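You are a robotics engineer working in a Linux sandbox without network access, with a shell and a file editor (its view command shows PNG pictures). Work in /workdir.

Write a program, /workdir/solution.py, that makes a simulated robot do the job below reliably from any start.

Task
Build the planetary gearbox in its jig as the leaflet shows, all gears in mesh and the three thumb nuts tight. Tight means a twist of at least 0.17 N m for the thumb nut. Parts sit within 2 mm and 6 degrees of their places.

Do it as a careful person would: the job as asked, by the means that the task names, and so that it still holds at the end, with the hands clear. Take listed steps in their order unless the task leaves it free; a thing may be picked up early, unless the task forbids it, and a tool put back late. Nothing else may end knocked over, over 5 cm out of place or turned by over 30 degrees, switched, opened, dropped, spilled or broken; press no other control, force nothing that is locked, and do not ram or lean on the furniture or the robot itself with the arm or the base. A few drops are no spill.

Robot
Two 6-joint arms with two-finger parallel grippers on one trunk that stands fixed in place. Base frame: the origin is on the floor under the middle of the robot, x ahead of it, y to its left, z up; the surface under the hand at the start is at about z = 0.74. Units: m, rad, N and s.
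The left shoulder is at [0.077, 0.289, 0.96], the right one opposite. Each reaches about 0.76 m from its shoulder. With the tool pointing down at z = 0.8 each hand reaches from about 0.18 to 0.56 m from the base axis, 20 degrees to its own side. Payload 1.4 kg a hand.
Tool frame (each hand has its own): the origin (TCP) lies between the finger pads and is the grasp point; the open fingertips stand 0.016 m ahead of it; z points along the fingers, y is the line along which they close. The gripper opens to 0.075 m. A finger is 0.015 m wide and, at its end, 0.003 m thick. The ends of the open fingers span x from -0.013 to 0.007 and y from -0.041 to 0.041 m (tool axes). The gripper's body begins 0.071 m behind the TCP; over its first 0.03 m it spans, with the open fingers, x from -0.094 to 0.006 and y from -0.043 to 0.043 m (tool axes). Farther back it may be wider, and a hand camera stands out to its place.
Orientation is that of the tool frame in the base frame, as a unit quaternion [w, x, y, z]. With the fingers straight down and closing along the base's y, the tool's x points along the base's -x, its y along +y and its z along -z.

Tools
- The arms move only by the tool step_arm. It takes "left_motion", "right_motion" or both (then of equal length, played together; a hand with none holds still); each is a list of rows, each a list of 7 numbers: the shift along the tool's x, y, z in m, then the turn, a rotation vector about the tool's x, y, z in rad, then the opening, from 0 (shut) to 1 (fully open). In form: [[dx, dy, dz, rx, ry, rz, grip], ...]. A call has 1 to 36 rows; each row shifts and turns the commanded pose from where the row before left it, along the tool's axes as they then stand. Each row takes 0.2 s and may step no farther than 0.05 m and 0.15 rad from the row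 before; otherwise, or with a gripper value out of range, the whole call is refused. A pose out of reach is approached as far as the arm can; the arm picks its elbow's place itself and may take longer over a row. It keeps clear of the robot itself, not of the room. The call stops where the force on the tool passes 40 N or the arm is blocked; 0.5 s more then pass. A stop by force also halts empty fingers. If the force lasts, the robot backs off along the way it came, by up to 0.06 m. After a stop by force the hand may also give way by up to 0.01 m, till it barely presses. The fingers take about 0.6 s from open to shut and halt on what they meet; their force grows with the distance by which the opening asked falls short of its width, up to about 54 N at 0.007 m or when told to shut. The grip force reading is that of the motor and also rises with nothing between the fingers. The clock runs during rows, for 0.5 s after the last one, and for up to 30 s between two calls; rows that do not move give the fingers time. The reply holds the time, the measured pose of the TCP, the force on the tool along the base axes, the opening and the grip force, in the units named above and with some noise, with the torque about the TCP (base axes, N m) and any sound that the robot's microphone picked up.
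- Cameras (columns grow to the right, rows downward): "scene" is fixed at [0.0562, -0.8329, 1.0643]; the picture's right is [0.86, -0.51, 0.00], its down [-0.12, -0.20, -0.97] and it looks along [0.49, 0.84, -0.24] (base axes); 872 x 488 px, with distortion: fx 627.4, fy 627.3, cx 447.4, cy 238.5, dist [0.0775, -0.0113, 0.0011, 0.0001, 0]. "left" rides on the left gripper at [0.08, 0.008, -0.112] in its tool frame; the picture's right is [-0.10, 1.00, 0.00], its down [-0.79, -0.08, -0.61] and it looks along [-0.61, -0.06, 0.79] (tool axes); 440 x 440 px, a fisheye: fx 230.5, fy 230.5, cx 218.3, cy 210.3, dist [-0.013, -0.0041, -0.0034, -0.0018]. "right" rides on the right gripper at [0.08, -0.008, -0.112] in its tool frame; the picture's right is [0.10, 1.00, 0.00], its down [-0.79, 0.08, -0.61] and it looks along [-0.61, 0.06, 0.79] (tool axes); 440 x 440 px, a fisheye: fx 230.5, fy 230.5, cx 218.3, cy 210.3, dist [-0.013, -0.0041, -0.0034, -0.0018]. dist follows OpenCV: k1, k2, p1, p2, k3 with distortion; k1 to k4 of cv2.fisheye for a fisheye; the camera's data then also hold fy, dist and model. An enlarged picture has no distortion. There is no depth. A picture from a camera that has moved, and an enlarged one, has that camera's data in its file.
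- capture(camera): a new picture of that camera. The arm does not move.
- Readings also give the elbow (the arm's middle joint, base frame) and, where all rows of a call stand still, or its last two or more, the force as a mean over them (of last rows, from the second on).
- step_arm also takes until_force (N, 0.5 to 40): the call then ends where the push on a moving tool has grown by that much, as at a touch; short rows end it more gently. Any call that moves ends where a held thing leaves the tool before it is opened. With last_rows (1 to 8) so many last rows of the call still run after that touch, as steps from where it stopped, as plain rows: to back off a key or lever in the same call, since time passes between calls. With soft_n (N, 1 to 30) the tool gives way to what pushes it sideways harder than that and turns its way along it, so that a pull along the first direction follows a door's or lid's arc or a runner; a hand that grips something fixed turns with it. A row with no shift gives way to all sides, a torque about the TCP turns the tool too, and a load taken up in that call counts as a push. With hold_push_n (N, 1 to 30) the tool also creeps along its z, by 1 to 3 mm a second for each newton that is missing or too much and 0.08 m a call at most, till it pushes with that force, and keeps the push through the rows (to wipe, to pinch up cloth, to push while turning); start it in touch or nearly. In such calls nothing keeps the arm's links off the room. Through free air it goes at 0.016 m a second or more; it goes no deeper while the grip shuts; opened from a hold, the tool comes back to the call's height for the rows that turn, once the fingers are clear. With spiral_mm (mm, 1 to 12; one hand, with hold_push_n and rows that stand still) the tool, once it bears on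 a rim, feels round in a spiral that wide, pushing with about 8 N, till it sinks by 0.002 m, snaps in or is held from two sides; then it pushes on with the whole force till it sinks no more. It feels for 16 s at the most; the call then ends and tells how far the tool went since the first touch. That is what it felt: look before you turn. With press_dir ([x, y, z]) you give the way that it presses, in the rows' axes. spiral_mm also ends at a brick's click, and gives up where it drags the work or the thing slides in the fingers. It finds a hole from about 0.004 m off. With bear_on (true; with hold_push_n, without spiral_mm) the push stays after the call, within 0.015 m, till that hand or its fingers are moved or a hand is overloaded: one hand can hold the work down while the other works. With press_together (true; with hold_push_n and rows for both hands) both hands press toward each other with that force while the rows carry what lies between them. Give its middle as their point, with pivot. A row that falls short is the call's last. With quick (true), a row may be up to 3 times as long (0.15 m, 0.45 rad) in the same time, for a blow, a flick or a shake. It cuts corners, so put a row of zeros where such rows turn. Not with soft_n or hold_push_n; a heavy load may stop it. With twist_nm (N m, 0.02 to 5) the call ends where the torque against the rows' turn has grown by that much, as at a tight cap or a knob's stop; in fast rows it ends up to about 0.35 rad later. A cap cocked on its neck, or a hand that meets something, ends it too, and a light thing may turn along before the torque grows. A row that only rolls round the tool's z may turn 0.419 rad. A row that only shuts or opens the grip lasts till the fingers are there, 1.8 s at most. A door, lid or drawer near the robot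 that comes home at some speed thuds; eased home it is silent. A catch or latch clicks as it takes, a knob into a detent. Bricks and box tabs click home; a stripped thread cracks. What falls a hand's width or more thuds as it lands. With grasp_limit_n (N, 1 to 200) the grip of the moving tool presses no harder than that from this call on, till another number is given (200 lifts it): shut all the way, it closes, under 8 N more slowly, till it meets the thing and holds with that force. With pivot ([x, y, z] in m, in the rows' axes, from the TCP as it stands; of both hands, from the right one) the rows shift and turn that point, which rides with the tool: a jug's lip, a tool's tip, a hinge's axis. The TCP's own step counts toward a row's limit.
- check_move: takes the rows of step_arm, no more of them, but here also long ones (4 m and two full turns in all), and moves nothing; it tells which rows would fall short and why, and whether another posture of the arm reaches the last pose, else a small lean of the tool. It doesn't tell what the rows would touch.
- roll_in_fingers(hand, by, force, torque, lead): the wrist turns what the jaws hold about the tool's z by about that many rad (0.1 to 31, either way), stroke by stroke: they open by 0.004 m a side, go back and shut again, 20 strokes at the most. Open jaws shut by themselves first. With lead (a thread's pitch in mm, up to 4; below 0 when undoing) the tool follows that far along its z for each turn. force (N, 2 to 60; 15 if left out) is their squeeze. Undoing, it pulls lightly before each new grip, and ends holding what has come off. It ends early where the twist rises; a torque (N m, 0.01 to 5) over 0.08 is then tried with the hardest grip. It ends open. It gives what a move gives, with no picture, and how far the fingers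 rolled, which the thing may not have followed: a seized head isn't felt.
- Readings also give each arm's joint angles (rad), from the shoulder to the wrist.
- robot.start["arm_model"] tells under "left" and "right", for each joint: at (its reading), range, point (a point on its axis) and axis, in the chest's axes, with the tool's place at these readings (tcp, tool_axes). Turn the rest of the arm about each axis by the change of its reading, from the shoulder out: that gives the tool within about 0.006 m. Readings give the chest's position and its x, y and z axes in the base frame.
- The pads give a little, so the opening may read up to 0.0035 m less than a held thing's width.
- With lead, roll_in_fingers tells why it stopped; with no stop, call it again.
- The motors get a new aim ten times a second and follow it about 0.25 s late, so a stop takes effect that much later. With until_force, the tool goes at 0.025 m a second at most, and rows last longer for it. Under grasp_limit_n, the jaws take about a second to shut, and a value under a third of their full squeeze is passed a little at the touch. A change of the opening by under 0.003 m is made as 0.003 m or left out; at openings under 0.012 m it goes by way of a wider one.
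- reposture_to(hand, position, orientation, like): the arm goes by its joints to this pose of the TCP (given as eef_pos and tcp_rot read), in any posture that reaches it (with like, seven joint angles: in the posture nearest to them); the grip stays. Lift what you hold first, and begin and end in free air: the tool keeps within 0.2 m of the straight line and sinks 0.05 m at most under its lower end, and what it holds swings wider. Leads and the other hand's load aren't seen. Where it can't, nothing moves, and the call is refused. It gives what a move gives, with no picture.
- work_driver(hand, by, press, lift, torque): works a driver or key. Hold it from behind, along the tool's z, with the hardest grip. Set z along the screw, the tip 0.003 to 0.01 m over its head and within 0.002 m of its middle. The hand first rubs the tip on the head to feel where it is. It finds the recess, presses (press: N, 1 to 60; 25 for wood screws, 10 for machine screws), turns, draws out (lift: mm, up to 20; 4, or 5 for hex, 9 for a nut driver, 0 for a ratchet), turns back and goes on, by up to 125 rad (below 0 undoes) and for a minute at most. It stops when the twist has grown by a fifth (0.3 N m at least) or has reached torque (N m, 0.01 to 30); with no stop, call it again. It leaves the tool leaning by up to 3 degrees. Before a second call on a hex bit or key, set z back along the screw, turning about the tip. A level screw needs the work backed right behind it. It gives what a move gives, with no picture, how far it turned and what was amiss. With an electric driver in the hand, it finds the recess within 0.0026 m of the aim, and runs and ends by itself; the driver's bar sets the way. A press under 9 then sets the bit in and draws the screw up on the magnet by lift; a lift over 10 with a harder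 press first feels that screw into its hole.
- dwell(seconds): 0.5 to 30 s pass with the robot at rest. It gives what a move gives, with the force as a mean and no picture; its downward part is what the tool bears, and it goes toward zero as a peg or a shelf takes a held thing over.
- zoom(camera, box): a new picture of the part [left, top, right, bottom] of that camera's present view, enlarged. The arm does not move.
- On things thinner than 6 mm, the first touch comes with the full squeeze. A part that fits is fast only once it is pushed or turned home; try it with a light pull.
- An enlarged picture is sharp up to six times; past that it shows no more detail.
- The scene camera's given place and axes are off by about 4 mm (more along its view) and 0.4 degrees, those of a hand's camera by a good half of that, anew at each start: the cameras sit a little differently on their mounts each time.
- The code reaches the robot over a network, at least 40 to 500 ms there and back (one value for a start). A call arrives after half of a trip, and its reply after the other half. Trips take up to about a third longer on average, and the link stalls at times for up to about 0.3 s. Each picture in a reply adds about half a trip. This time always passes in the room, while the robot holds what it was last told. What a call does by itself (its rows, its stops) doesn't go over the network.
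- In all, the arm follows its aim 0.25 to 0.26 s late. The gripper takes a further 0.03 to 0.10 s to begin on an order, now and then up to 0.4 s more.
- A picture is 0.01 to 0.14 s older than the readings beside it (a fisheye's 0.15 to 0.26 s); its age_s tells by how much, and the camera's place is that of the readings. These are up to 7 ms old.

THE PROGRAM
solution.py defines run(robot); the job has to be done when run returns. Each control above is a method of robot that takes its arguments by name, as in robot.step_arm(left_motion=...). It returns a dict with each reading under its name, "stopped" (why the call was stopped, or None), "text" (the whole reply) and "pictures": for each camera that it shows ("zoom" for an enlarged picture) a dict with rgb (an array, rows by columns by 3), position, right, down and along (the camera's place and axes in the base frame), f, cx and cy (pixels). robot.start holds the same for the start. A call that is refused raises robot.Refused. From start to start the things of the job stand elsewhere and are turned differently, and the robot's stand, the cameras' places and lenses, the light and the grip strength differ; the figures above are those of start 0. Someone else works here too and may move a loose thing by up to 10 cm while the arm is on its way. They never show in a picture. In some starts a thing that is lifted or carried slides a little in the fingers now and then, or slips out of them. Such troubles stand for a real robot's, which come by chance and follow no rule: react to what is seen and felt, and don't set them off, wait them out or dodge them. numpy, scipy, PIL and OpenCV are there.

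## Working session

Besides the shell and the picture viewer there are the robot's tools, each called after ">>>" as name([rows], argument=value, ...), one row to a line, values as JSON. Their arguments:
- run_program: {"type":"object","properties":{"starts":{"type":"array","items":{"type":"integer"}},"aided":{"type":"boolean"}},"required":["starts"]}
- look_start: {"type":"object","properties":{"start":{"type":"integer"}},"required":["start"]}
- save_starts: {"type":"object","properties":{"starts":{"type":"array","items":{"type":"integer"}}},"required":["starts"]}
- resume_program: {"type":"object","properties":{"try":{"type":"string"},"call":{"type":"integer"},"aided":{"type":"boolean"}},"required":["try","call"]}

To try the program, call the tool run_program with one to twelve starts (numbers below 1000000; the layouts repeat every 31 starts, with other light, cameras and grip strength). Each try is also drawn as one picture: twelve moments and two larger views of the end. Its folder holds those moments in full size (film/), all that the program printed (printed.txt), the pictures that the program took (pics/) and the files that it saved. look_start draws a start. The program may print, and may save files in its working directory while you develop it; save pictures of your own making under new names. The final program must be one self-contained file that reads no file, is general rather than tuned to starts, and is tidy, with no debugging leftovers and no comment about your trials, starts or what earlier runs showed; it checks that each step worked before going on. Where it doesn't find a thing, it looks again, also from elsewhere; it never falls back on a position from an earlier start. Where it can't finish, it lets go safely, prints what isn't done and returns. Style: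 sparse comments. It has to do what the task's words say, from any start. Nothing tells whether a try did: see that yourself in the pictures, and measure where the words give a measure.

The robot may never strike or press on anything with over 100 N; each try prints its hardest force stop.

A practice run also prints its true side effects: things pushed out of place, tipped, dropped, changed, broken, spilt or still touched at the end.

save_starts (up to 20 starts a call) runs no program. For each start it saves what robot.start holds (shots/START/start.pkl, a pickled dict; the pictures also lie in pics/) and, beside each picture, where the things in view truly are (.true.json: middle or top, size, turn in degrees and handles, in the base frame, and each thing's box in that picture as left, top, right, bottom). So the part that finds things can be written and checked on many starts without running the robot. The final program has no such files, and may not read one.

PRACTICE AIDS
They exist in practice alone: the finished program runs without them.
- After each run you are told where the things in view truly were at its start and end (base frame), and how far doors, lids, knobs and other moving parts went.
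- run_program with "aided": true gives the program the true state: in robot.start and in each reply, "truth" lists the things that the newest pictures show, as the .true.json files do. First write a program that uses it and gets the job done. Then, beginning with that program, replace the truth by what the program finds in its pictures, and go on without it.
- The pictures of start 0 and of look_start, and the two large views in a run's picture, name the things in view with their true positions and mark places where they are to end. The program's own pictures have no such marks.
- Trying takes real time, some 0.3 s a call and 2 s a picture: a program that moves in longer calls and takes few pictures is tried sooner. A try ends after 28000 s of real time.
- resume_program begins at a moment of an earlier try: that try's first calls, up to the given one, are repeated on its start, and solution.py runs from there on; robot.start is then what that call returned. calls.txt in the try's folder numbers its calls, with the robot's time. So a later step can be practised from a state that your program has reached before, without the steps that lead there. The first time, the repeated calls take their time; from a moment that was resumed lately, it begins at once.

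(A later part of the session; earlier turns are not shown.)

```bash
cd /workdir; cat src/g_bench.py src/h_scout.py
```

```text
# ---------------------------------------------------------------- the bench: what is where, and moving over it

FIXTURE = np.vstack([BASE.surface(1.5 * MM), STANDS.surface(1.5 * MM)])


class Bench:
    def __init__(self, robot):
        self.robot = robot
        self.arms = [Arm(robot, 'left'), Arm(robot, 'right')]
        self.jig = shift(0.52, 0, PLATE)
        self.loose, self.built, self.clutter = [], [], []
        self.busy = None
        self.lay_ground()

    def other(self, arm):
        return self.arms[arm is self.arms[0]]

    def lay_ground(self):
        x, y = np.meshgrid(np.arange(1000, dtype=np.float32) * MM, np.arange(1600, dtype=np.float32) * MM - 0.8, indexing='ij')
        back = inv(self.jig).astype(np.float32)
        u, v = (back[k, 0] * x + back[k, 1] * y + back[k, 3] for k in (0, 1))
        self.ground = np.where((np.abs(u) < BOARD_SIZE[0]) & (np.abs(v) < BOARD_SIZE[1]), BOARD, TABLE).astype(np.float32)
        leaflet = (u > 0.16) & (np.abs(v) < 0.31)
        self.ground[leaflet] = np.minimum(TABLE + (u[leaflet] - 0.16) * 1.9, 1.01)
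        self.ground[x < 0.14] = 0.93
        self.ground[x < 0.08] = 1.3

    def relief(self, without=None, extra=()):
        clouds = [apply(self.jig, FIXTURE)] + self.clutter
        clouds += [apply(p.T, p.kind.cloud) for p in [*self.loose, *extra]]
        clouds += [apply(self.jig @ p.T, p.kind.cloud) for p in self.built if p is not without]
        return Relief(self.ground, clouds)

    def clear(self, arm, Ts, relief):
        """How high the hand and its load stay above everything at these poses."""
        room = relief.hand_clearance(Ts, arm.opening if arm.load is None else arm.width)
        if arm.load:
            points = apply(arm.in_hand, arm.load.kind.cloud[::15])
            room = np.minimum(room, relief.clearance(Ts, points, np.full(len(points), 2)))
        return room

    def lookout(self, arm):
        """The pose from which an idle hand watches the jig."""
        R = pointing(55 * DEG * arm.side, 48 * DEG)
        return pose(R, apply(self.jig, EZ * 0.03) - R @ (arm.mount[:3, 3] + 0.46 * unit(np.array([-0.21, 0, 1]))))

    def leaves_room(self, arm, T):
        """Whether a hand at T stays clear of the other one at its lookout."""
        post = self.lookout(self.other(arm))
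        ahead = unit(post[:3, 2] * (1, 1, 0))
        return (apply(T, HAND_POINTS) @ ahead).min() > (apply(post, HAND_POINTS) @ ahead).max() + 0.03

    def travel(self, arm, T, relief=None):
        """Gets the other arm out of the way and goes to T."""
        relief, other = relief or self.relief(), self.other(arm)
        if norm((other.pose - other.home)[:3, 3]) > 0.03:
            room = self.leaves_room(arm, arm.goal) and self.leaves_room(arm, T)
            self.park(other, self.lookout(other) if room else other.home, relief)
        self.busy = arm
        self.cross(arm, T, relief)

    def cross(self, arm, T, relief):
        """Rises, crosses over and comes down to T."""
        here = arm.goal
        for level in np.arange(min(here[2, 3], T[2, 3]), 1.1, 0.015):
            ends = [raised(P, max(0, level - P[2, 3])) for P in (here, T)]
            start, end = (arm.joints_for(P) for P in ends)
            way = np.array([arm.true_pose(start + (end - start) * s) for s in np.linspace(0, 1, 25)])
            if self.clear(arm, way, relief).min() > min(0.014, *self.clear(arm, np.array([raised(here, 0.02), raised(T, 0.02)]), relief)):
                break
        sinks = ends[1][2, 3] > T[2, 3]
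        if ends[0][2, 3] > here[2, 3] + 2 * MM:
            arm.line(ends[0], 0.03, wait=False)
        arm.swing(ends[1], wait=not sinks)
        if sinks:
            arm.line(T, 0.025)
        if arm.stopped:
            raise Trouble('the %s arm was stopped on its way' % arm.name)
        arm.resync(1 if norm(between(arm.aim, arm.read)[:3]) > 4 * MM else 0.3)

    def park(self, arm, T, relief=None):
        if norm(between(arm.pose, T) / leeway(30, 10, 10)) > 1:
            self.cross(arm, T, relief or self.relief())

    def viewpoints(self, arm, point, distance, relief, leans=(0,), margin=0.02):
        """Poses from which the camera sees the point clear of the fingers, with their costs."""
        facing = np.arctan2(*(point - arm.shoulder)[1::-1])
        grid = np.array(list(itertools.product(np.arange(-100, 101, 20), np.arange(-14, 50, 7), leans))) * DEG
        R = pointing(facing + grid[:, 0], grid[:, 1]) @ about(EX, grid[:, 2])
        Ts = pose(R, point - R @ (arm.mount[:3, 3] + distance * unit(np.array([-0.14, 0, 1]))))
        Ts = Ts[arm.slack(Ts) > 0.1]
        if len(Ts):
            Ts = Ts[relief.hand_clearance(Ts, SPAN) > margin]
        sight = unit((Ts @ arm.mount)[:, :3, 3] - point)
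        return Ts, sight, 0.1 / arm.slack(Ts) + 3 * (1 - sight[:, 2])

    def view_of(self, point, distance, radius, unlike=(), arms=None):
        """Goes to a good place to see the point from, unlike the given views, and looks."""
        relief, options = self.relief(), []
        for arm in arms or self.arms:
            for farther in (0, 0.05, 0.12):
                Ts, sight, cost = self.viewpoints(arm, point, distance + farther, relief)
                for view in unlike:
                    cost += 4 * np.exp(-(1 - sight @ unit(view.T[:3, 3] - point)) / 0.08)
                cost += farther * 15 + norm(between(Ts, arm.pose) * (2, 2, 2, 0.3, 0.3, 0.3))
                options += [(c, arm, T) for c, T in zip(cost, Ts)]
        if not options:
            raise Trouble('no place to look from')
        _, arm, T = min(options, key=lambda o: o[0])
        arm.opening = SPAN
        self.travel(arm, T, relief)
        return arm, arm.look(point, radius)

    # the jig

    def hidden(self, view, arm, without=(), base=False):
        """The depth of whatever may stand in front of a thing in this view."""
        bodies = [(p.mesh, self.jig @ p.T) for p in self.built if p not in without] + [(BASE, self.jig)] * base
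        if arm.load and arm.load not in without:
            bodies.append((arm.load.mesh, arm.pose @ arm.in_hand))
        return np.minimum(view.hand, cv2.erode(depth_of(view.cover(bodies)), np.ones((3, 3))))

    def fit_jig(self, arm, view, starts, reach):
        cover, maps = self.hidden(view, arm), edge_maps(view, 2.5)
        found = sorted((c for T in starts for c in slides(view, BASE, T, maps, reach, 3, cover)), key=lambda c: -c[0])
        fits = [fit([view], BASE, T, leeway(20, 5, 5), (14, 10, 6, 3), [cover]) for _, T in found[:4]]
        return max(fits, key=lambda f: f.score, default=Fit(self.jig))

    def observe(self, arm):
        """Sees where the jig is from this arm's posture; gives the other hand's view of it, tied to that, or None."""
        found = self.fit_jig(arm, arm.look(apply(self.jig, EZ * 0.012), 0.085), [self.jig], 18)
        if found.score > 0.4:
            self.jig = found.T
        other = self.other(arm)
        if other.load or not self.leaves_room(arm, arm.pose):
            return None
        self.park(other, self.lookout(other))
        side = other.look(apply(self.jig, EZ * 0.025), 0.095)
        own = side.hand
        side.hand = np.minimum(own, arm.outline(side, arm.pose))
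        found = self.fit_jig(arm, side, [self.jig], 39)
        side.T = self.jig @ inv(found.T) @ side.T
        side.hand = np.minimum(own, arm.outline(side, arm.pose))
        return side if found.score > 0.4 else None

    def note_jig(self, arm, view, T):
        arm.sightings.append((view.joints, view.slip, inv(view.T) @ T))
        self.jig = calibrate(self.arms, self.jig)

    def find_jig(self, arm):
        for k, y in enumerate((0, -0.1, 0.1, -0.2, 0.2)):
            middle = np.array([0.52, y - 0.03, PLATE])
            arm.opening = SPAN
            arm.swing(pose(pointing(0.6 * arm.side, 0.25), (0.41, middle[1] - 0.08 * arm.side, 0.99)))
            view = arm.look(middle, 0.2)
            turns = np.arange(-8, 9, 4) if k == 0 else np.arange(-45, 45, 5)
            starts = [pose(about(EZ, a * DEG), middle + (dx, dy, 0)) for a in turns for dx in (-0.06, 0.06) for dy in (-0.07, 0.07)]
            found = self.fit_jig(arm, view, starts, 60)
            found = max((fit([view], BASE, found.T @ spin(a * 90 * DEG), leeway(5, 2, 2), (6, 3), [view.hand]) for a in range(4)),
                        key=lambda f: f.score)
            if found.score > 0.5:
                self.jig = found.T
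                return self.note_jig(arm, view, found.T)
        raise Trouble('the jig is not to be seen')

    def learn_arm(self, arm):
        """Looks at the jig in many postures, which tells where the arm's readings are off."""
        self.park(self.other(arm), self.other(arm).home)
        self.find_jig(arm)
        self.lay_ground()
        relief = self.relief()
        Ts = np.concatenate([self.viewpoints(arm, self.jig[:3, 3], d, relief, (-15, 0, 15), 0.06)[0] for d in (0.25, 0.31)])
        Ts = Ts[(Ts[:, 2, 2] < -0.75) & (arm.slack(Ts) > 0.2)]
        joints, chosen = arm.joints_for(Ts), [arm.joints]
        for _ in range(8):
            chosen.append(joints[np.argmax(norm(joints[:, None] - np.array(chosen)).min(1))])
        chosen, fingers_seen = chosen[1:], False
        while chosen:
            q = chosen.pop(int(np.argmin(norm(np.array(chosen) - arm.joints))))
            arm.opening = SPAN if fingers_seen else 0.045
            self.cross(arm, arm.true_pose(q), relief)
            if not fingers_seen:
                fingers_seen = arm.find_fingers(arm.look(apply(arm.pose, EZ * -0.004), 0.05))
            view = arm.look(self.jig[:3, 3], 0.125)
            found = self.fit_jig(arm, view, [self.jig @ spin(a * DEG) for a in (-3, 0, 3)], 48)
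            if found.score > 0.5:
                self.note_jig(arm, view, found.T)
        if len(arm.sightings) < 4 or not fingers_seen:
            raise Trouble('the %s camera shows too little' % arm.name)


# ---------------------------------------------------------------- searching the table

DOWN = np.diag([1.0, -1, -1])
SEARCH_ORDER = (RING, SPIDER, OUTPUT_CARRIER, CRANK, INPUT_SUN, MIDDLE_SUN, PLANET, BEARING, MIDDLE_CARRIER, NUT)
DRAB = (MIDDLE_CARRIER, NUT)


def convincing(kind, found, expected):
    if expected:
        return found.score > 0.32 and found.colour > 0.08 and found.merit > 0.46
    if kind is NUT:
        return found.count > 60 and found.score > (0.38 if found.contrasts[-1] > 0.35 else 0.5)
    if found.score > 0.3 and found.colour > 0.5 and found.count > 60 and kind not in DRAB:
        return True
    return found.score > 0.4 and found.colour > 0.1 and found.merit > 0.6


class Scout(Bench):
    def lacking(self, kind):
        return KIT[kind] - sum(p.kind is kind for p in self.loose + self.built + [a.load for a in self.arms if a.load])

    def rested(self, kind, T, view):
        """Slides a part along the line of sight toward the board or the table, if it seems to lie on them."""
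        sight = apply(T, kind.mesh.middle) - view.T[:3, 3]
        way = np.linspace(-0.025, 0.025, 41)[:, None] * sight
        points = apply(T, kind.cloud[::7]) + way[:, None]
        u, v, _ = np.moveaxis(apply(inv(self.jig), points), -1, 0)
        inland = np.minimum(BOARD_SIZE[0] - np.abs(u), BOARD_SIZE[1] - np.abs(v)) - 2 * MM
        gaps = np.minimum(points[..., 2] - TABLE, np.maximum(points[..., 2] - BOARD, -inland)).min(1)
        if gaps[0] < 0 or gaps[-1] > 0 or norm((T - self.jig)[:2, 3]) < 0.06 or kind in (MIDDLE_CARRIER, SPIDER):
            return T
        return shift(*way[np.argmin(np.abs(gaps))] / (1 + (0.2 / sight[2]) ** 2)) @ T

    def identify(self, arm, view, kind, middle, reach, starts=(), sought=None):
        """The fit of such a part about there, other than the known ones, or None if nothing is enough like it."""
        known = [p.middle for p in self.loose if p.kind is kind and p is not sought]
        known += [apply(self.jig, p.middle) for p in self.built if p.kind is kind]
        cover = self.hidden(view, arm, base=True)
        for found in match(view, kind, guesses(view, kind, middle, reach) + list(starts), cover):
            if all(norm(apply(found.T, kind.mesh.middle) - other) > 0.012 for other in known):
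                expected = any(alike(kind, found.T, T, 0.006, 14 * DEG) for T in starts)
                found.T = self.rested(kind, found.T, view)
                low = apply(found.T, kind.mesh.points)[:, 2].min()
                return found if convincing(kind, found, expected) and TABLE - 0.012 < low < PLATE + 0.07 else None

    def scan(self, middle, unlike, keen):
        """Looks at a patch of the table and takes a closer look at whatever has the colour of a missing part."""
        arm, view = self.view_of(middle, 0.33, 0.145, unlike)
        top = view.turned(DOWN, middle, MM, 165)
        distance = top.T[2, 3] - middle[2]
        jig = top.cover([(BASE, self.jig)] + [(p.mesh, self.jig @ p.T) for p in self.built])
        levels = np.maximum(top.T[2, 3] - depth_of(jig) + 0.006, middle[2])
        spots = top.on_level(np.dstack(np.meshgrid(np.arange(top.w), np.arange(top.h))), levels[..., None])
        u, v, _ = np.moveaxis(apply(inv(self.jig), spots), -1, 0)
        heap = np.maximum(colour_map(top, 'teal', distance), colour_map(top, 'yellow', distance)) > 0.3
        heap = cv2.morphologyEx((heap & (top.hand > distance) & (np.abs(v) > 0.36)).astype(np.uint8), cv2.MORPH_OPEN, disc(20))
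        self.clutter.append(spots[heap > 0][::3] + (0, 0, 0.07))
        free = (top.hand > distance) & (u > -0.222) & (u < 0.165) & (np.abs(v) < 0.52) & (cv2.dilate(heap, disc(40)) == 0)

        def apart_from(cover, rim):
            return cv2.dilate((cover > 0).astype(np.uint8), disc(rim)) == 0

        free &= apart_from(top.cover([(p.mesh, p.T) for p in self.loose]), 5)
        fixture = top.cover([(STANDS, self.jig)]) + jig * ((levels < PLATE + 0.004) | (not keen))
        for kind in SEARCH_ORDER:
            if self.lacking(kind) < 1:
                continue
            colour, size = colour_map(top, kind.colour, distance), kind.mesh.radius
            if kind is NUT:
                colour = cv2.morphologyEx(cv2.morphologyEx(colour, cv2.MORPH_CLOSE, disc(5)), cv2.MORPH_OPEN, disc(7))
            alike_in_jig = top.cover([(p.mesh, self.jig @ p.T) for p in self.built if p.kind.colour == kind.colour])
            colour = colour * apart_from(alike_in_jig + fixture * (kind in DRAB), 3)
            least = {NUT: 0.25 if keen else 0.6, PLANET: 0.08, BEARING: 0.08}.get(kind, 0.25)
            for _ in range(8):
                colour *= free
                amount = cv2.blur(colour, (15, 15)) * (colour > 0)
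                if self.lacking(kind) < 1 or amount.max() < least:
                    break
                seed = spot = spots[np.unravel_index(amount.argmax(), amount.shape)]
                for _ in range(6):
                    weights = colour * (norm(spots - spot) < size * 1.1)
                    spot = np.tensordot(weights, spots, 2) / weights.sum()
                colour[(norm(spots - seed) < 0.011) | (norm(spots - spot) < size)] = 0
                found = self.identify(arm, arm.look(spot, size * 1.3 + 0.012), kind, spot, size * 0.6 + 0.005)
                if found:
                    self.loose.append(Part(kind, found.T))
                    free &= apart_from(top.draw(kind.mesh, found.T), 5)
        return view

    def survey(self, kinds, near=None):
        """Searches until no part of these kinds is missing: first near a point, then all over, then from other sides."""
        def tiles(columns):
            return [apply(self.jig, np.array([u, v, BOARD + 0.006 - PLATE]))
                    for k, v in enumerate(columns) for u in (-0.11, 0.08)[::(-1) ** k]]

        first, second = tiles((-0.33, -0.11, 0.11, 0.33)), tiles((-0.42, -0.21, 0, 0.21, 0.42))
        if near is not None:
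            near = np.r_[near[:2], BOARD + 0.006]
            first, second = ([near] + sorted(group, key=lambda p: norm(p - near)) for group in (first, second))
        seen = []
        for k, middle in enumerate(first + second + first + second):
            if all(self.lacking(kind) < 1 for kind in kinds):
                return
            try:
                unlike = [view for at, view in seen if norm(at - middle) < 0.01]
                seen.append((middle, self.scan(middle, unlike, k >= len(first) or (k == 0 and near is not None))))
            except Trouble:
                continue
```

```bash
cd /workdir; cat src/i_handle.py
```

```text
# ---------------------------------------------------------------- picking up and setting down

PICK_GAP, RELEASE_GAP = 10 * MM, 7 * MM
SQUEEZE = 45


def nearest_twin(kind, T, like):
    """Of the poses that look the same as T, the one turned most like another."""
    twins = T @ kind.symmetries
    return twins[np.argmax(np.einsum('kij,ij->k', twins[:, :3, :3], like[:3, :3]))]


def tilt_cost(kind, Ts):
    """What speaks against letting go of a part at these poses; if it cannot stand, it had best lie on its side."""
    tilt = tilt_of(Ts)
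    tilt = np.minimum(tilt, np.pi - tilt) if kind.flips else tilt
    return np.where(tilt < kind.steady, 4 * (tilt / kind.steady) ** 2, 12 + np.abs(tilt - 85 * DEG) / (10 * DEG))


class Handler(Scout):
    def __init__(self, robot):
        super().__init__(robot)
        self.mislaid, self.misses, self.daring = None, [], 0.0

    def lose(self, part, where, around=0.0):
        """Forgets where a part is, and those around it, so that they are looked for again."""
        for arm in self.arms:
            arm.load = None if arm.load is part else arm.load
        lost = [part] + [p for p in self.loose if norm(p.middle - where) < around]
        self.loose, self.built = ([p for p in parts if p not in lost] for parts in (self.loose, self.built))
        self.mislaid = {p.kind for p in lost}, where
        raise Trouble('the %s is not where it was thought to be' % part.kind.name)

    def pick_costs(self, arm, part, relief):
        """For each way to hold a part: the cost of picking it up like that, and the tool's pose in its axes."""
        grasps = grasps_of(part.kind)
        holds = part.kind.symmetries[:, None] @ grasps.T
        Ts = part.T @ holds
        cost = posture_cost(arm, Ts) + grasps.cost
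        ok = np.isfinite(cost)
        room = relief.hand_clearance(Ts[ok], np.broadcast_to(grasps.width, ok.shape)[ok] + PICK_GAP)
        cost[ok] += np.where(room > -self.daring, 1 / (1 + room.clip(0) / MM) - room.clip(max=0) / MM, np.inf)
        for T in self.misses:
            cost[ok] += 3 * (norm(between(Ts[ok], T) / leeway(8, 20, 20)) < 1)
        return cost.min(0) + (arm is not self.busy), holds[cost.argmin(0), np.arange(len(grasps.T))]

    def check_load(self, arm, side=None):
        """Sees how the part sits in the fingers."""
        part, kind, mesh = arm.load, arm.load.kind, arm.load.mesh
        middle = apply(arm.pose @ arm.in_hand, mesh.middle)
        if arm.width < 3 * MM:
            self.lose(part, middle)
        view = arm.look(middle, mesh.radius * 1.15 + 0.004)
        T, cover = view.tool @ arm.in_hand, self.hidden(view, arm, [part], base=True)
        starts = [T] + [S for _, S in slides(view, mesh, T, edge_maps(view, 3), 45, 3, cover, 2)]
        best = match(view, kind, starts, cover)[0]
        if best.score < 0.4:
            view = arm.look(middle, mesh.radius * 1.4 + 0.01)
            starts = [best.T] + guesses(view, kind, middle, mesh.radius * 0.7, (0, 10))
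            best = match(view, kind, starts, self.hidden(view, arm, [part], base=True))[0]
        if best.score > 0.3:
            arm.in_hand = inv(view.tool) @ nearest_twin(kind, self.placed(arm, view, side, part, best.T), T)

    def placed(self, arm, view, side, part, T):
        """The pose of a part that the hand's camera shows at T, bettered by the other hand's view if there is one."""
        return ranged(view, side, part.mesh, T, self.hidden(side, arm, [part], base=True)) if side else T

    def pick(self, arm, part, hold, width):
        """Takes a part with the tool at the pose hold in its axes; False if it lies otherwise than planned."""
        kind, relief, T = part.kind, self.relief(), part.T @ hold
        arm.opening = min(width + PICK_GAP + 0.02, SPAN)
        self.travel(arm, raised(T, 0.026 + max(0, -relief.hand_clearance(T[None], arm.opening)[0] - 0.01)), relief)
        view = arm.look(part.middle, kind.mesh.radius * 1.2 + 0.008)
        found = self.identify(arm, view, kind, part.middle, kind.mesh.radius * 0.4 + 0.004, [part.T], part)
        if not found:
            self.lose(part, part.middle)
        expected, part.T = part.T, nearest_twin(kind, found.T, part.T)
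        if kind is BEARING:
            part.T = part.T @ spin(-yaw_of(inv(expected) @ part.T))
        T = part.T @ hold
        if (not alike(kind, part.T, expected, 0.012, 12 * DEG) or arm.slack(T) < 0.02
                or self.relief().hand_clearance(T[None], width + PICK_GAP)[0] < -1.5 * MM - self.daring):
            return False
        arm.opening = width + PICK_GAP
        arm.line(raised(T, 0.017))
        arm.settle(raised(T, 0.017), 1.8 * MM, 6 * MM)
        if arm.lower(T) < 3.5 * MM + self.daring:
            arm.settle(T, 2 * MM, 1.5 * MM, 1)
            arm.grip(0, SQUEEZE)
            if arm.width > 3 * MM:
                self.loose.remove(part)
                arm.load, arm.in_hand, self.daring = part, inv(arm.pose) @ part.T, 0.0
                arm.line(raised(arm.goal, 0.024), 0.012, wait=False)
                return True
            arm.grip(width + PICK_GAP)
        arm.line(raised(T, 0.03))
        self.misses.append(T)
        self.lose(part, part.middle, 0.1)

    def release(self, arm):
        arm.load.T = arm.pose @ arm.in_hand
        arm.load = None
        arm.grip(arm.width + RELEASE_GAP + 2 * MM, wait=False)
        arm.line(raised(arm.goal, 0.032), 0.01)

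    def free_spots(self, radius, relief):
        """Level places with nothing on them, the handiest first."""
        flat = cv2.dilate(relief.heights, np.ones((int(radius / MM) * 2 + 1,) * 2)) - cv2.erode(self.ground, np.ones((int(radius / MM) * 2 - 19,) * 2))
        grid = np.array(list(itertools.product(np.arange(-0.19, 0.13, 0.01), np.arange(-0.33, 0.331, 0.01), [0])))
        spots = apply(self.jig, grid[grid[:, 0] > radius - 0.222])
        spots = spots[flat[Relief.cells(spots)] < 1 * MM]
        spots[:, 2] = self.ground[Relief.cells(spots)]
        chosen = []
        for spot in sorted(spots, key=lambda p: norm((p - (0.43, 0, BOARD)) * (1, 0.3, 5))):
            if len(chosen) < 14 and all(norm(spot - other) > 0.04 for other in chosen):
                chosen.append(spot)
        return np.array(chosen).reshape(-1, 3)

    def set_down(self, arm, useful=lambda part: True):
        """Puts the load on a free spot, as upright as the hand can get it, and so that it is useful if that can be."""
        part, kind, relief = arm.load, arm.load.kind, self.relief()
        self.cross(arm, raised(arm.goal, max(0.0, 0.012 - self.clear(arm, arm.goal[None], relief)[0])), relief)
        self.check_load(arm)
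        spots = self.free_spots(kind.mesh.radius + 0.018, relief)
        spots = spots if len(spots) else self.free_spots(kind.mesh.radius * 0.8 + 0.004, relief)
        headings, pitches = np.meshgrid(np.arange(-180, 180, 20) * DEG, np.arange(-55, 66, 4) * DEG)
        R = pointing(headings.ravel(), pitches.ravel()) @ arm.in_hand[:3, :3]
        centred = -R @ kind.mesh.middle
        centred[:, 2] = 0.5 * MM - (kind.mesh.points @ R[:, 2].T).min(0)
        poses = pose(R, spots[:, None] + centred)
        Ts = poses @ inv(arm.in_hand)
        cost = 0.4 * posture_cost(arm, Ts) + tilt_cost(kind, poses) + 3 * norm(spots - arm.pose[:3, 3])[:, None] + 0.1 * np.arange(len(spots))[:, None]
        best = np.flatnonzero(np.isfinite(cost))
        best = best[np.argsort(cost.ravel()[best])][:2500]
        poses, Ts = poses.reshape(-1, 4, 4)[best], Ts.reshape(-1, 4, 4)[best]
        drops = np.maximum(-1 * MM - relief.hand_clearance(Ts, arm.width + RELEASE_GAP + 2 * MM), 0)
        order, tried = [k for k in np.argsort(cost.ravel()[best] + drops / (0.7 * MM)) if drops[k] < 0.015], []
        if not order:
            raise Trouble('there is no room to set the %s down' % kind.name)
        for k in order[:400]:
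            rest = self.resting(kind, poses[k])
            if len(tried) < 8 and not any(alike(kind, rest, other, 0.05, 25 * DEG) for other in tried):
                tried.append(rest)
                if useful(Part(kind, rest)):
                    break
        else:
            k = order[0]
        self.travel(arm, raised(Ts[k], drops[k] + 0.012), relief)
        self.check_load(arm)
        planned, actual = (apply(P, kind.mesh.points)[:, 2].min() for P in (poses[k], Ts[k] @ arm.in_hand))
        for _ in range(2):
            if arm.lower(raised(Ts[k], planned - actual + drops[k] - 3 * MM), 4) < 6 * MM:
                break
        self.release(arm)
        rest = Part(kind, self.resting(kind, poses[k]))
        found = self.identify(arm, arm.look(rest.middle, kind.mesh.radius * 1.4 + 0.012), kind, rest.middle, kind.mesh.radius * 0.8, [rest.T])
        if not found:
            self.lose(part, rest.middle)
        self.loose.append(Part(kind, found.T))

    @staticmethod
    def resting(kind, T):
        """Where a part comes to lie that is let go of at T."""
        T = kind.upward(T)
        if tilt_of(T) > kind.steady:
            return T
        R, middle = aligning(T[:3, 2], EZ) @ T[:3, :3], apply(T, kind.mesh.middle)
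        return pose(R, np.r_[(middle - R @ kind.mesh.middle)[:2], apply(T, kind.mesh.points)[:, 2].min() - kind.bottom])

    def rearrange(self, parts, useful):
        """Picks one of the parts up in any way and sets it down better; False if none can be picked up."""
        relief, options = self.relief(), []
        for part, arm in itertools.product(parts, self.arms):
            grasps = grasps_of(part.kind)
            cost, holds = self.pick_costs(arm, part, relief)
            pitches = pose(pointing(0, np.arange(-36, 49, 4) * DEG))[:, None] @ inv(grasps.T)
            cost = cost + tilt_cost(part.kind, pitches).min(0)
            k = np.argmin(cost)
            options.append((cost[k], arm, part, holds[k], grasps.width[k]))
        cost, arm, *how = min(options, key=lambda o: o[0])
        if np.isfinite(cost) and self.pick(arm, *how):
            self.set_down(arm, useful)
        return np.isfinite(cost)
```

```bash
cd /workdir; cat src/j_build.py
```

```text
# ---------------------------------------------------------------- putting parts in

class Step:
    """A part to put in: its height in the jig, and from there up: its first fit, its free height, its longest fall."""

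    def __init__(self, kind, height, entry, drop, free=None, turn=0):
        self.kind, self.height, self.entry, self.drop = kind, height * MM, entry * MM, drop * MM
        self.hover, self.turn = ((free or entry) + 9) * MM, turn * DEG


STEPS = ([Step(BEARING, -6, 6, 3.5), Step(OUTPUT_CARRIER, 2, 20, 8), Step(MIDDLE_SUN, 7.3, 9.5, 4)]
         + [Step(PLANET, 7.25, 13, 6.5)] * 3
         + [Step(RING, 0, 54, 11), Step(MIDDLE_CARRIER, 20.7, 4.6, 1, free=14.6), Step(INPUT_SUN, 25.1, 10.2, 4)]
         + [Step(PLANET, 25.3, 12.8, 6.5)] * 3
         + [Step(RING, 19.3, 34.7, 8.5), Step(SPIDER, 39.1, 18, 4)]
         + [Step(NUT, 50.9, 3.1, 0, turn=-110)] * 3
         + [Step(CRANK, 46.5, 10.6, 3)])
CARRIERS, SUNS = (OUTPUT_CARRIER, MIDDLE_CARRIER), (MIDDLE_SUN, INPUT_SUN)
TOOTH = 30 * DEG
DIRECT = 14      # the highest cost at which a part is put in without a regrasp


def levelled(T, height):
    return pose(about(EZ, yaw_of(T)), (*T[:2, 3], height))


def in_place(kind, T, goal, below, above):
    off = between(goal, nearest_twin(kind, T, goal))
    return norm(off[:2]) < (6 if kind is PLANET else 2.5) * MM and -below < off[2] < above and norm(off[3:5]) < 4.5 * DEG


class Builder(Handler):
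    def latest(self, kinds):
        return [p for p in self.built if p.kind in kinds][-1]

    def stage(self):
        """The topmost carrier, and its sun and planets so far, as three lists."""
        firsts = [k for k, p in enumerate(self.built) if p.kind in CARRIERS]
        parts = self.built[firsts[-1]:] if firsts else []
        return [[p for p in parts if p.kind in kinds] for kinds in (CARRIERS, SUNS, [PLANET])]

    def goals(self, step):
        """All poses in the jig's axes at which the step's part belongs, with its teeth ready to mesh."""
        kind, places = step.kind, [(np.zeros(2), 0.0)]
        if kind is OUTPUT_CARRIER:
            places = [(np.zeros(2), a * DEG) for a in range(0, 120, 10)]
        elif kind in SUNS:
            carrier = self.latest(CARRIERS)
            places = [(carrier.T[:2, 3] / 2, 4 * yaw_of(carrier.T) + a) for a in (0, TOOTH)]
        elif kind is MIDDLE_CARRIER:
            sun = self.latest(SUNS)
            places = [(sun.T[:2, 3] / 2, yaw_of(sun.T) + a * DEG) for a in (0, 60)]
        elif kind is CRANK:
            places = [(np.zeros(2), yaw_of(self.latest(SUNS).T) + a * DEG) for a in range(30, 390, 60)]
        elif kind is NUT:
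            places = [(polar(STUD_CIRCLE * MM, a), 0.0) for a in THIRDS]
        elif kind is PLANET:
            carrier, sun = self.latest(CARRIERS), self.latest(SUNS)
            places = [(carrier.T[:2, 3] / 2 + polar(PIN_CIRCLE * MM, a), 2 * a - yaw_of(sun.T) + TOOTH / 2)
                      for a in yaw_of(carrier.T) + THIRDS]
        poses = [pose(about(EZ, a), (*at, step.height)) for at, a in places]
        poses = [T for T in poses if not any(p.kind is kind and norm(p.T[:3, 3] - T[:3, 3]) < 0.012 for p in self.built)]
        return (np.array(poses)[:, None] @ kind.turns).reshape(-1, 4, 4)

    def place_costs(self, arm, step, goals, holds, widths, relief, spare=0.0):
        """For each goal and hold: the cost of letting go there, and how far above it the hand has to stop."""
        cost, drop = np.zeros((2, len(goals), len(holds)))
        for turn in np.unique(np.linspace(0, step.turn, 3)):
            Ts = (self.jig @ goals @ spin(turn))[:, None] @ holds
            cost = np.maximum(cost, 1.5 * posture_cost(arm, Ts))
            ok = np.isfinite(cost)
            room = relief.hand_clearance(Ts[ok], np.broadcast_to(widths, ok.shape)[ok] + RELEASE_GAP)
            drop[ok] = np.maximum(drop[ok], 0.3 * MM - room)
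        return cost + np.where(drop <= step.drop + spare, drop / (2.5 * MM), np.inf), drop

    def planner(self, step):
        """A function that gives the best arm and grasp to take a part straight to the step's place, with the cost."""
        grasps, relief, goals = grasps_of(step.kind), self.relief(), self.goals(step)
        placing = [self.place_costs(arm, step, goals, grasps.T, grasps.width, relief)[0].min(0) for arm in self.arms]

        def plan(part):
            options, around = [], relief if part in self.loose else self.relief(extra=[part])
            for arm, cost in zip(self.arms, placing):
                picking, holds = self.pick_costs(arm, part, around)
                cost = np.where(grasps.lifts_off, picking + cost, np.inf)
                k = np.argmin(cost)
                options.append((cost[k], arm, part, holds[k], grasps.width[k]))
            return min(options, key=lambda o: o[0])

        return plan

    def choose(self, arm, step, stay=0.0):
        """The goal to take with the part as it is held, and the height above it at which to let go."""
        goals, hold = self.goals(step), inv(arm.in_hand)
        goals = np.concatenate([goals, goals @ step.kind.over]) if step.kind.flips else goals
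        cost, drop = self.place_costs(arm, step, goals, hold[None], arm.width + 1.5 * MM, self.relief(), 1.5 * MM)
        k = np.argmin(cost[:, 0] + stay * norm(between(self.jig @ goals @ hold, arm.pose) * (40, 40, 0, 3, 3, 3)))
        if np.isinf(cost[k, 0]):
            raise Trouble('the %s cannot be put in as it is held' % step.kind.name)
        return goals[k], drop[k, 0]

    # seeing how things stand in the jig

    def refit(self, arm, views, part, turns):
        """Corrects a built part's pose, and tells how far it has turned."""
        covers, before = [self.hidden(view, arm, [part], base=True) for view in views], part.T
        fits = [fit(views, part.mesh, self.jig @ part.T @ spin(a * DEG), leeway(1, 0.5, 10, 0.15), (10, 6, 3), covers) for a in turns]
        best = max(fits, key=lambda f: f.score)
        if best.score > 0.33 and best.count > 30:
            part.T = levelled(inv(self.jig) @ best.T, before[2, 3])
        return wrap(yaw_of(part.T) - yaw_of(before))

    def review(self, arm, side):
        """Sees how the parts of the top stage are turned."""
        carrier, sun, planets = self.stage()
        if not carrier:
            return
        views = [arm.look(apply(self.jig @ carrier[0].T, EZ * 0.013), 0.043)] + [side] * bool(side)
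        for part in sun:
            turn = self.refit(arm, views, part, range(-20, 31, 10))
            for planet in planets:
                planet.T = planet.T @ spin(-turn)
        if self.built[-1].kind in (SPIDER, NUT):
            return
        covers = [self.hidden(view, arm, carrier + planets, base=True) for view in views]

        def turned_by(angle):
            return [spin(angle) @ p.T @ spin(angle * (p.kind is PLANET)) for p in carrier + planets]

        def score(angle):
            parts = list(zip(carrier + planets, turned_by(angle)))[-3:]
            return np.mean([fit(views, p.mesh, self.jig @ T, leeway(1, 0.3, 3), (6, 3), covers).score for p, T in parts])

        if score(0) < 0.32:
            for part, T in zip(carrier + planets, turned_by(max(np.arange(-60, 60, 5) * DEG, key=score))):
                part.T = T
        for part in planets:
            self.refit(arm, views, part, (-8, 0, 8))
        if planets:
            slip = [wrap(np.arctan2(*p.T[1::-1, 3]) - yaw_of(carrier[0].T), THIRDS[1]) for p in planets]
            carrier[0].T = carrier[0].T @ spin(np.mean(slip))
        self.refit(arm, views, carrier[0], (0,) if planets else (-6, 0, 6))

    def confirm(self, arm, step, part, goal):
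        """Sees whether a part that was let go of sits in its place."""
        kind, views = part.kind, []
        for _ in range(3):
            if views:
                arm, _ = self.view_of(apply(self.jig @ goal, kind.mesh.middle), 0.17 + kind.mesh.radius, 0.06, views)
            side, middle = self.observe(arm), apply(self.jig @ goal, kind.mesh.middle)
            views.append(arm.look(middle, kind.mesh.radius * 1.25 + 0.008))
            starts = [raised(self.jig @ goal, h * MM) for h in (0, 3.5, 7, 12)]
            found = self.identify(arm, views[-1], kind, middle, kind.mesh.radius * 0.4 + 0.004, starts)
            if found:
                part.T = self.placed(arm, views[-1], side, part, found.T)
                T = nearest_twin(kind, inv(self.jig) @ part.T, goal)
                if in_place(kind, T, goal, 5 * MM, 2 * MM):
                    part.T = levelled(goal if kind is NUT else T, step.height)
                    self.built.append(part)
                    return True
                if len(views) > 1:
                    self.loose.append(part)
                    return False
        self.lose(part, middle)

    # the moves

    def wiggle(self, arm, part_at, radius):
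        """Presses lightly and feels round for the way in."""
        large, phase = arm.load.mesh.radius > 0.05, np.arange(1, 17) * np.pi / 4
        size = np.interp(np.arange(1, 17), (0, 2, 13, 16), (0, 1, 1, 0))
        swing = size * np.sin(phase * 0.8) * (1.2 if large else 8) * DEG
        steps = np.c_[polar(size * radius, phase), np.zeros((16, 3)), swing]
        steps[:, :3] += pressing(arm.pose) * (3.5 if large else 5) * MM
        arm.play(arm.forward(arm.joints_for(moved(part_at, steps) @ inv(arm.in_hand))))

    def seat(self, arm, target, radius):
        """Brings the load down to a pose; False if it will not go."""
        T, before = target @ inv(arm.in_hand), np.inf
        for _ in range(4):
            height = arm.lower(T)
            if height < 1.6 * MM or height > before - 1.5 * MM or arm.width < 3 * MM:
                break
            self.wiggle(arm, raised(target, height), radius)
            before = height
        return height < 1.6 * MM and arm.width > 3 * MM

    def on_course(self, arm, target):
        """Sees whether the load has come along to a pose, and has not been pushed round in the fingers."""
        self.check_load(arm, self.observe(arm))
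        return in_place(arm.load.kind, inv(self.jig) @ arm.pose @ arm.in_hand, target, 6 * MM, 2.8 * MM)

    def insert(self, arm, step):
        part = arm.load
        goal, drop = self.choose(arm, step)

        def tool(height):
            return raised(self.jig @ goal @ inv(arm.in_hand), height)

        self.travel(arm, tool(step.hover))
        for radius in np.array([1.5, 2, 2.5, 3, 3.5]) * MM:
            side = self.observe(arm)
            self.check_load(arm, side)
            self.review(arm, side)
            goal, drop = self.choose(arm, step, 1.0)
            if norm(between(tool(step.hover), arm.pose) / leeway(12, 8, 12)) > 1:
                self.travel(arm, tool(step.hover))
                continue
            inward = shift(*-0.7 * MM * arm.pose[:3, 2] * (1, 1, 0))
            halfway = raised(goal, max(drop, step.entry - 0.011))
            arm.approach(inward @ tool(step.entry))
            if (self.seat(arm, inward @ self.jig @ halfway, radius) and self.on_course(arm, halfway)
                    and self.seat(arm, raised(self.jig @ goal, drop), radius)):
                if step.turn:
                    arm.orbit((self.jig @ goal)[:3, 3], step.turn, 5 * MM, twist_nm=TWIST_STOP)
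                self.release(arm)
                return self.confirm(arm, step, part, step.kind.upward(goal))
            arm.line(raised(arm.goal, tool(step.hover)[2, 3] - arm.goal[2, 3]), 0.01)
        raise Trouble('the %s does not go in' % part.kind.name)

    def mesh_error(self):
        """How far the top planets are turned from where the ring's teeth want them."""
        planets = self.stage()[2]
        middle = np.mean([p.T[:2, 3] for p in planets], 0)
        errors = [yaw_of(p.T) + 2 * np.arctan2(*(p.T[:2, 3] - middle)[::-1]) - TOOTH / 2 for p in planets]
        return np.angle(np.exp(12j * np.array(errors)).sum()) / 12

    def time_gears(self):
        """Turns the sun until the planets are ready for the ring."""
        for turns in range(8):
            arm, _ = self.view_of(apply(self.jig, EZ * 0.025), 0.2, 0.06)
            self.review(arm, self.observe(arm))
            error = self.mesh_error()
            if abs(error) < (6 + turns / 2) * DEG:
                return
            sun = self.jig @ self.latest(SUNS).T
            holds = pose(pointing(np.arange(0, 360, 30)[:, None] * DEG, np.arange(0, 50, 7) * DEG)).reshape(-1, 4, 4)
            Ts = sun @ shift(z=0.025) @ holds @ shift(z=-0.011)
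            costs = [posture_cost(a, Ts) + posture_cost(a, moved(Ts, np.r_[np.zeros(5), error])) for a in self.arms]
            which, k = np.unravel_index(np.argmin(costs), np.shape(costs))
            arm = self.arms[which]
            arm.opening = 0.03
            self.travel(arm, raised(Ts[k], 0.015))
            arm.line(Ts[k], 0.006)
            arm.settle(Ts[k], 1 * MM, 2 * MM)
            arm.grip(0, 12)
            arm.orbit(sun[:3, 3], error, turn=0.04)
            arm.grip(0.03, wait=False)
            arm.line(raised(arm.goal, 0.03))

    def attempt(self, step):
        """One try at a step, from whatever state the last one left; True once the part is in."""
        kind = step.kind
        for arm in self.arms:
            if arm.load:
                self.set_down(arm, lambda part: part.kind is not kind or self.planner(step)(part)[0] < DIRECT)
        if self.mislaid:
            (lost, where), self.mislaid = self.mislaid, None
            self.survey(lost, where)
        if not any(p.kind is kind for p in self.loose):
            self.survey([kind])
        parts = [p for p in self.loose if p.kind is kind]
        if not parts:
            raise Trouble('the %s is not to be found' % kind.name)
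        if kind is RING and all(norm((p.T - self.jig)[:2, 3]) > 0.08 for p in parts):
            self.time_gears()
        plan = self.planner(step)
        cost, arm, *how = min(map(plan, parts), key=lambda o: o[0])
        if cost >= DIRECT and self.rearrange(parts, lambda part: plan(part)[0] < DIRECT):
            return False
        if np.isfinite(cost):
            return self.pick(arm, *how) and self.insert(arm, step)
        beside = [p for p in self.loose if p not in parts and norm(p.middle - parts[0].middle) < p.mesh.radius + 0.045]
        if not (beside and self.rearrange(beside, lambda part: True)):
            self.daring += 2 * MM
            self.lose(parts[0], parts[0].middle)
        return False

    def put_in(self, step):
        reason = 'the %s cannot be got hold of the right way' % step.kind.name
        for _ in range(16):
            try:
                if self.attempt(step):
                    return
            except Trouble as trouble:
                reason = str(trouble)
        raise Defeat(reason)
```

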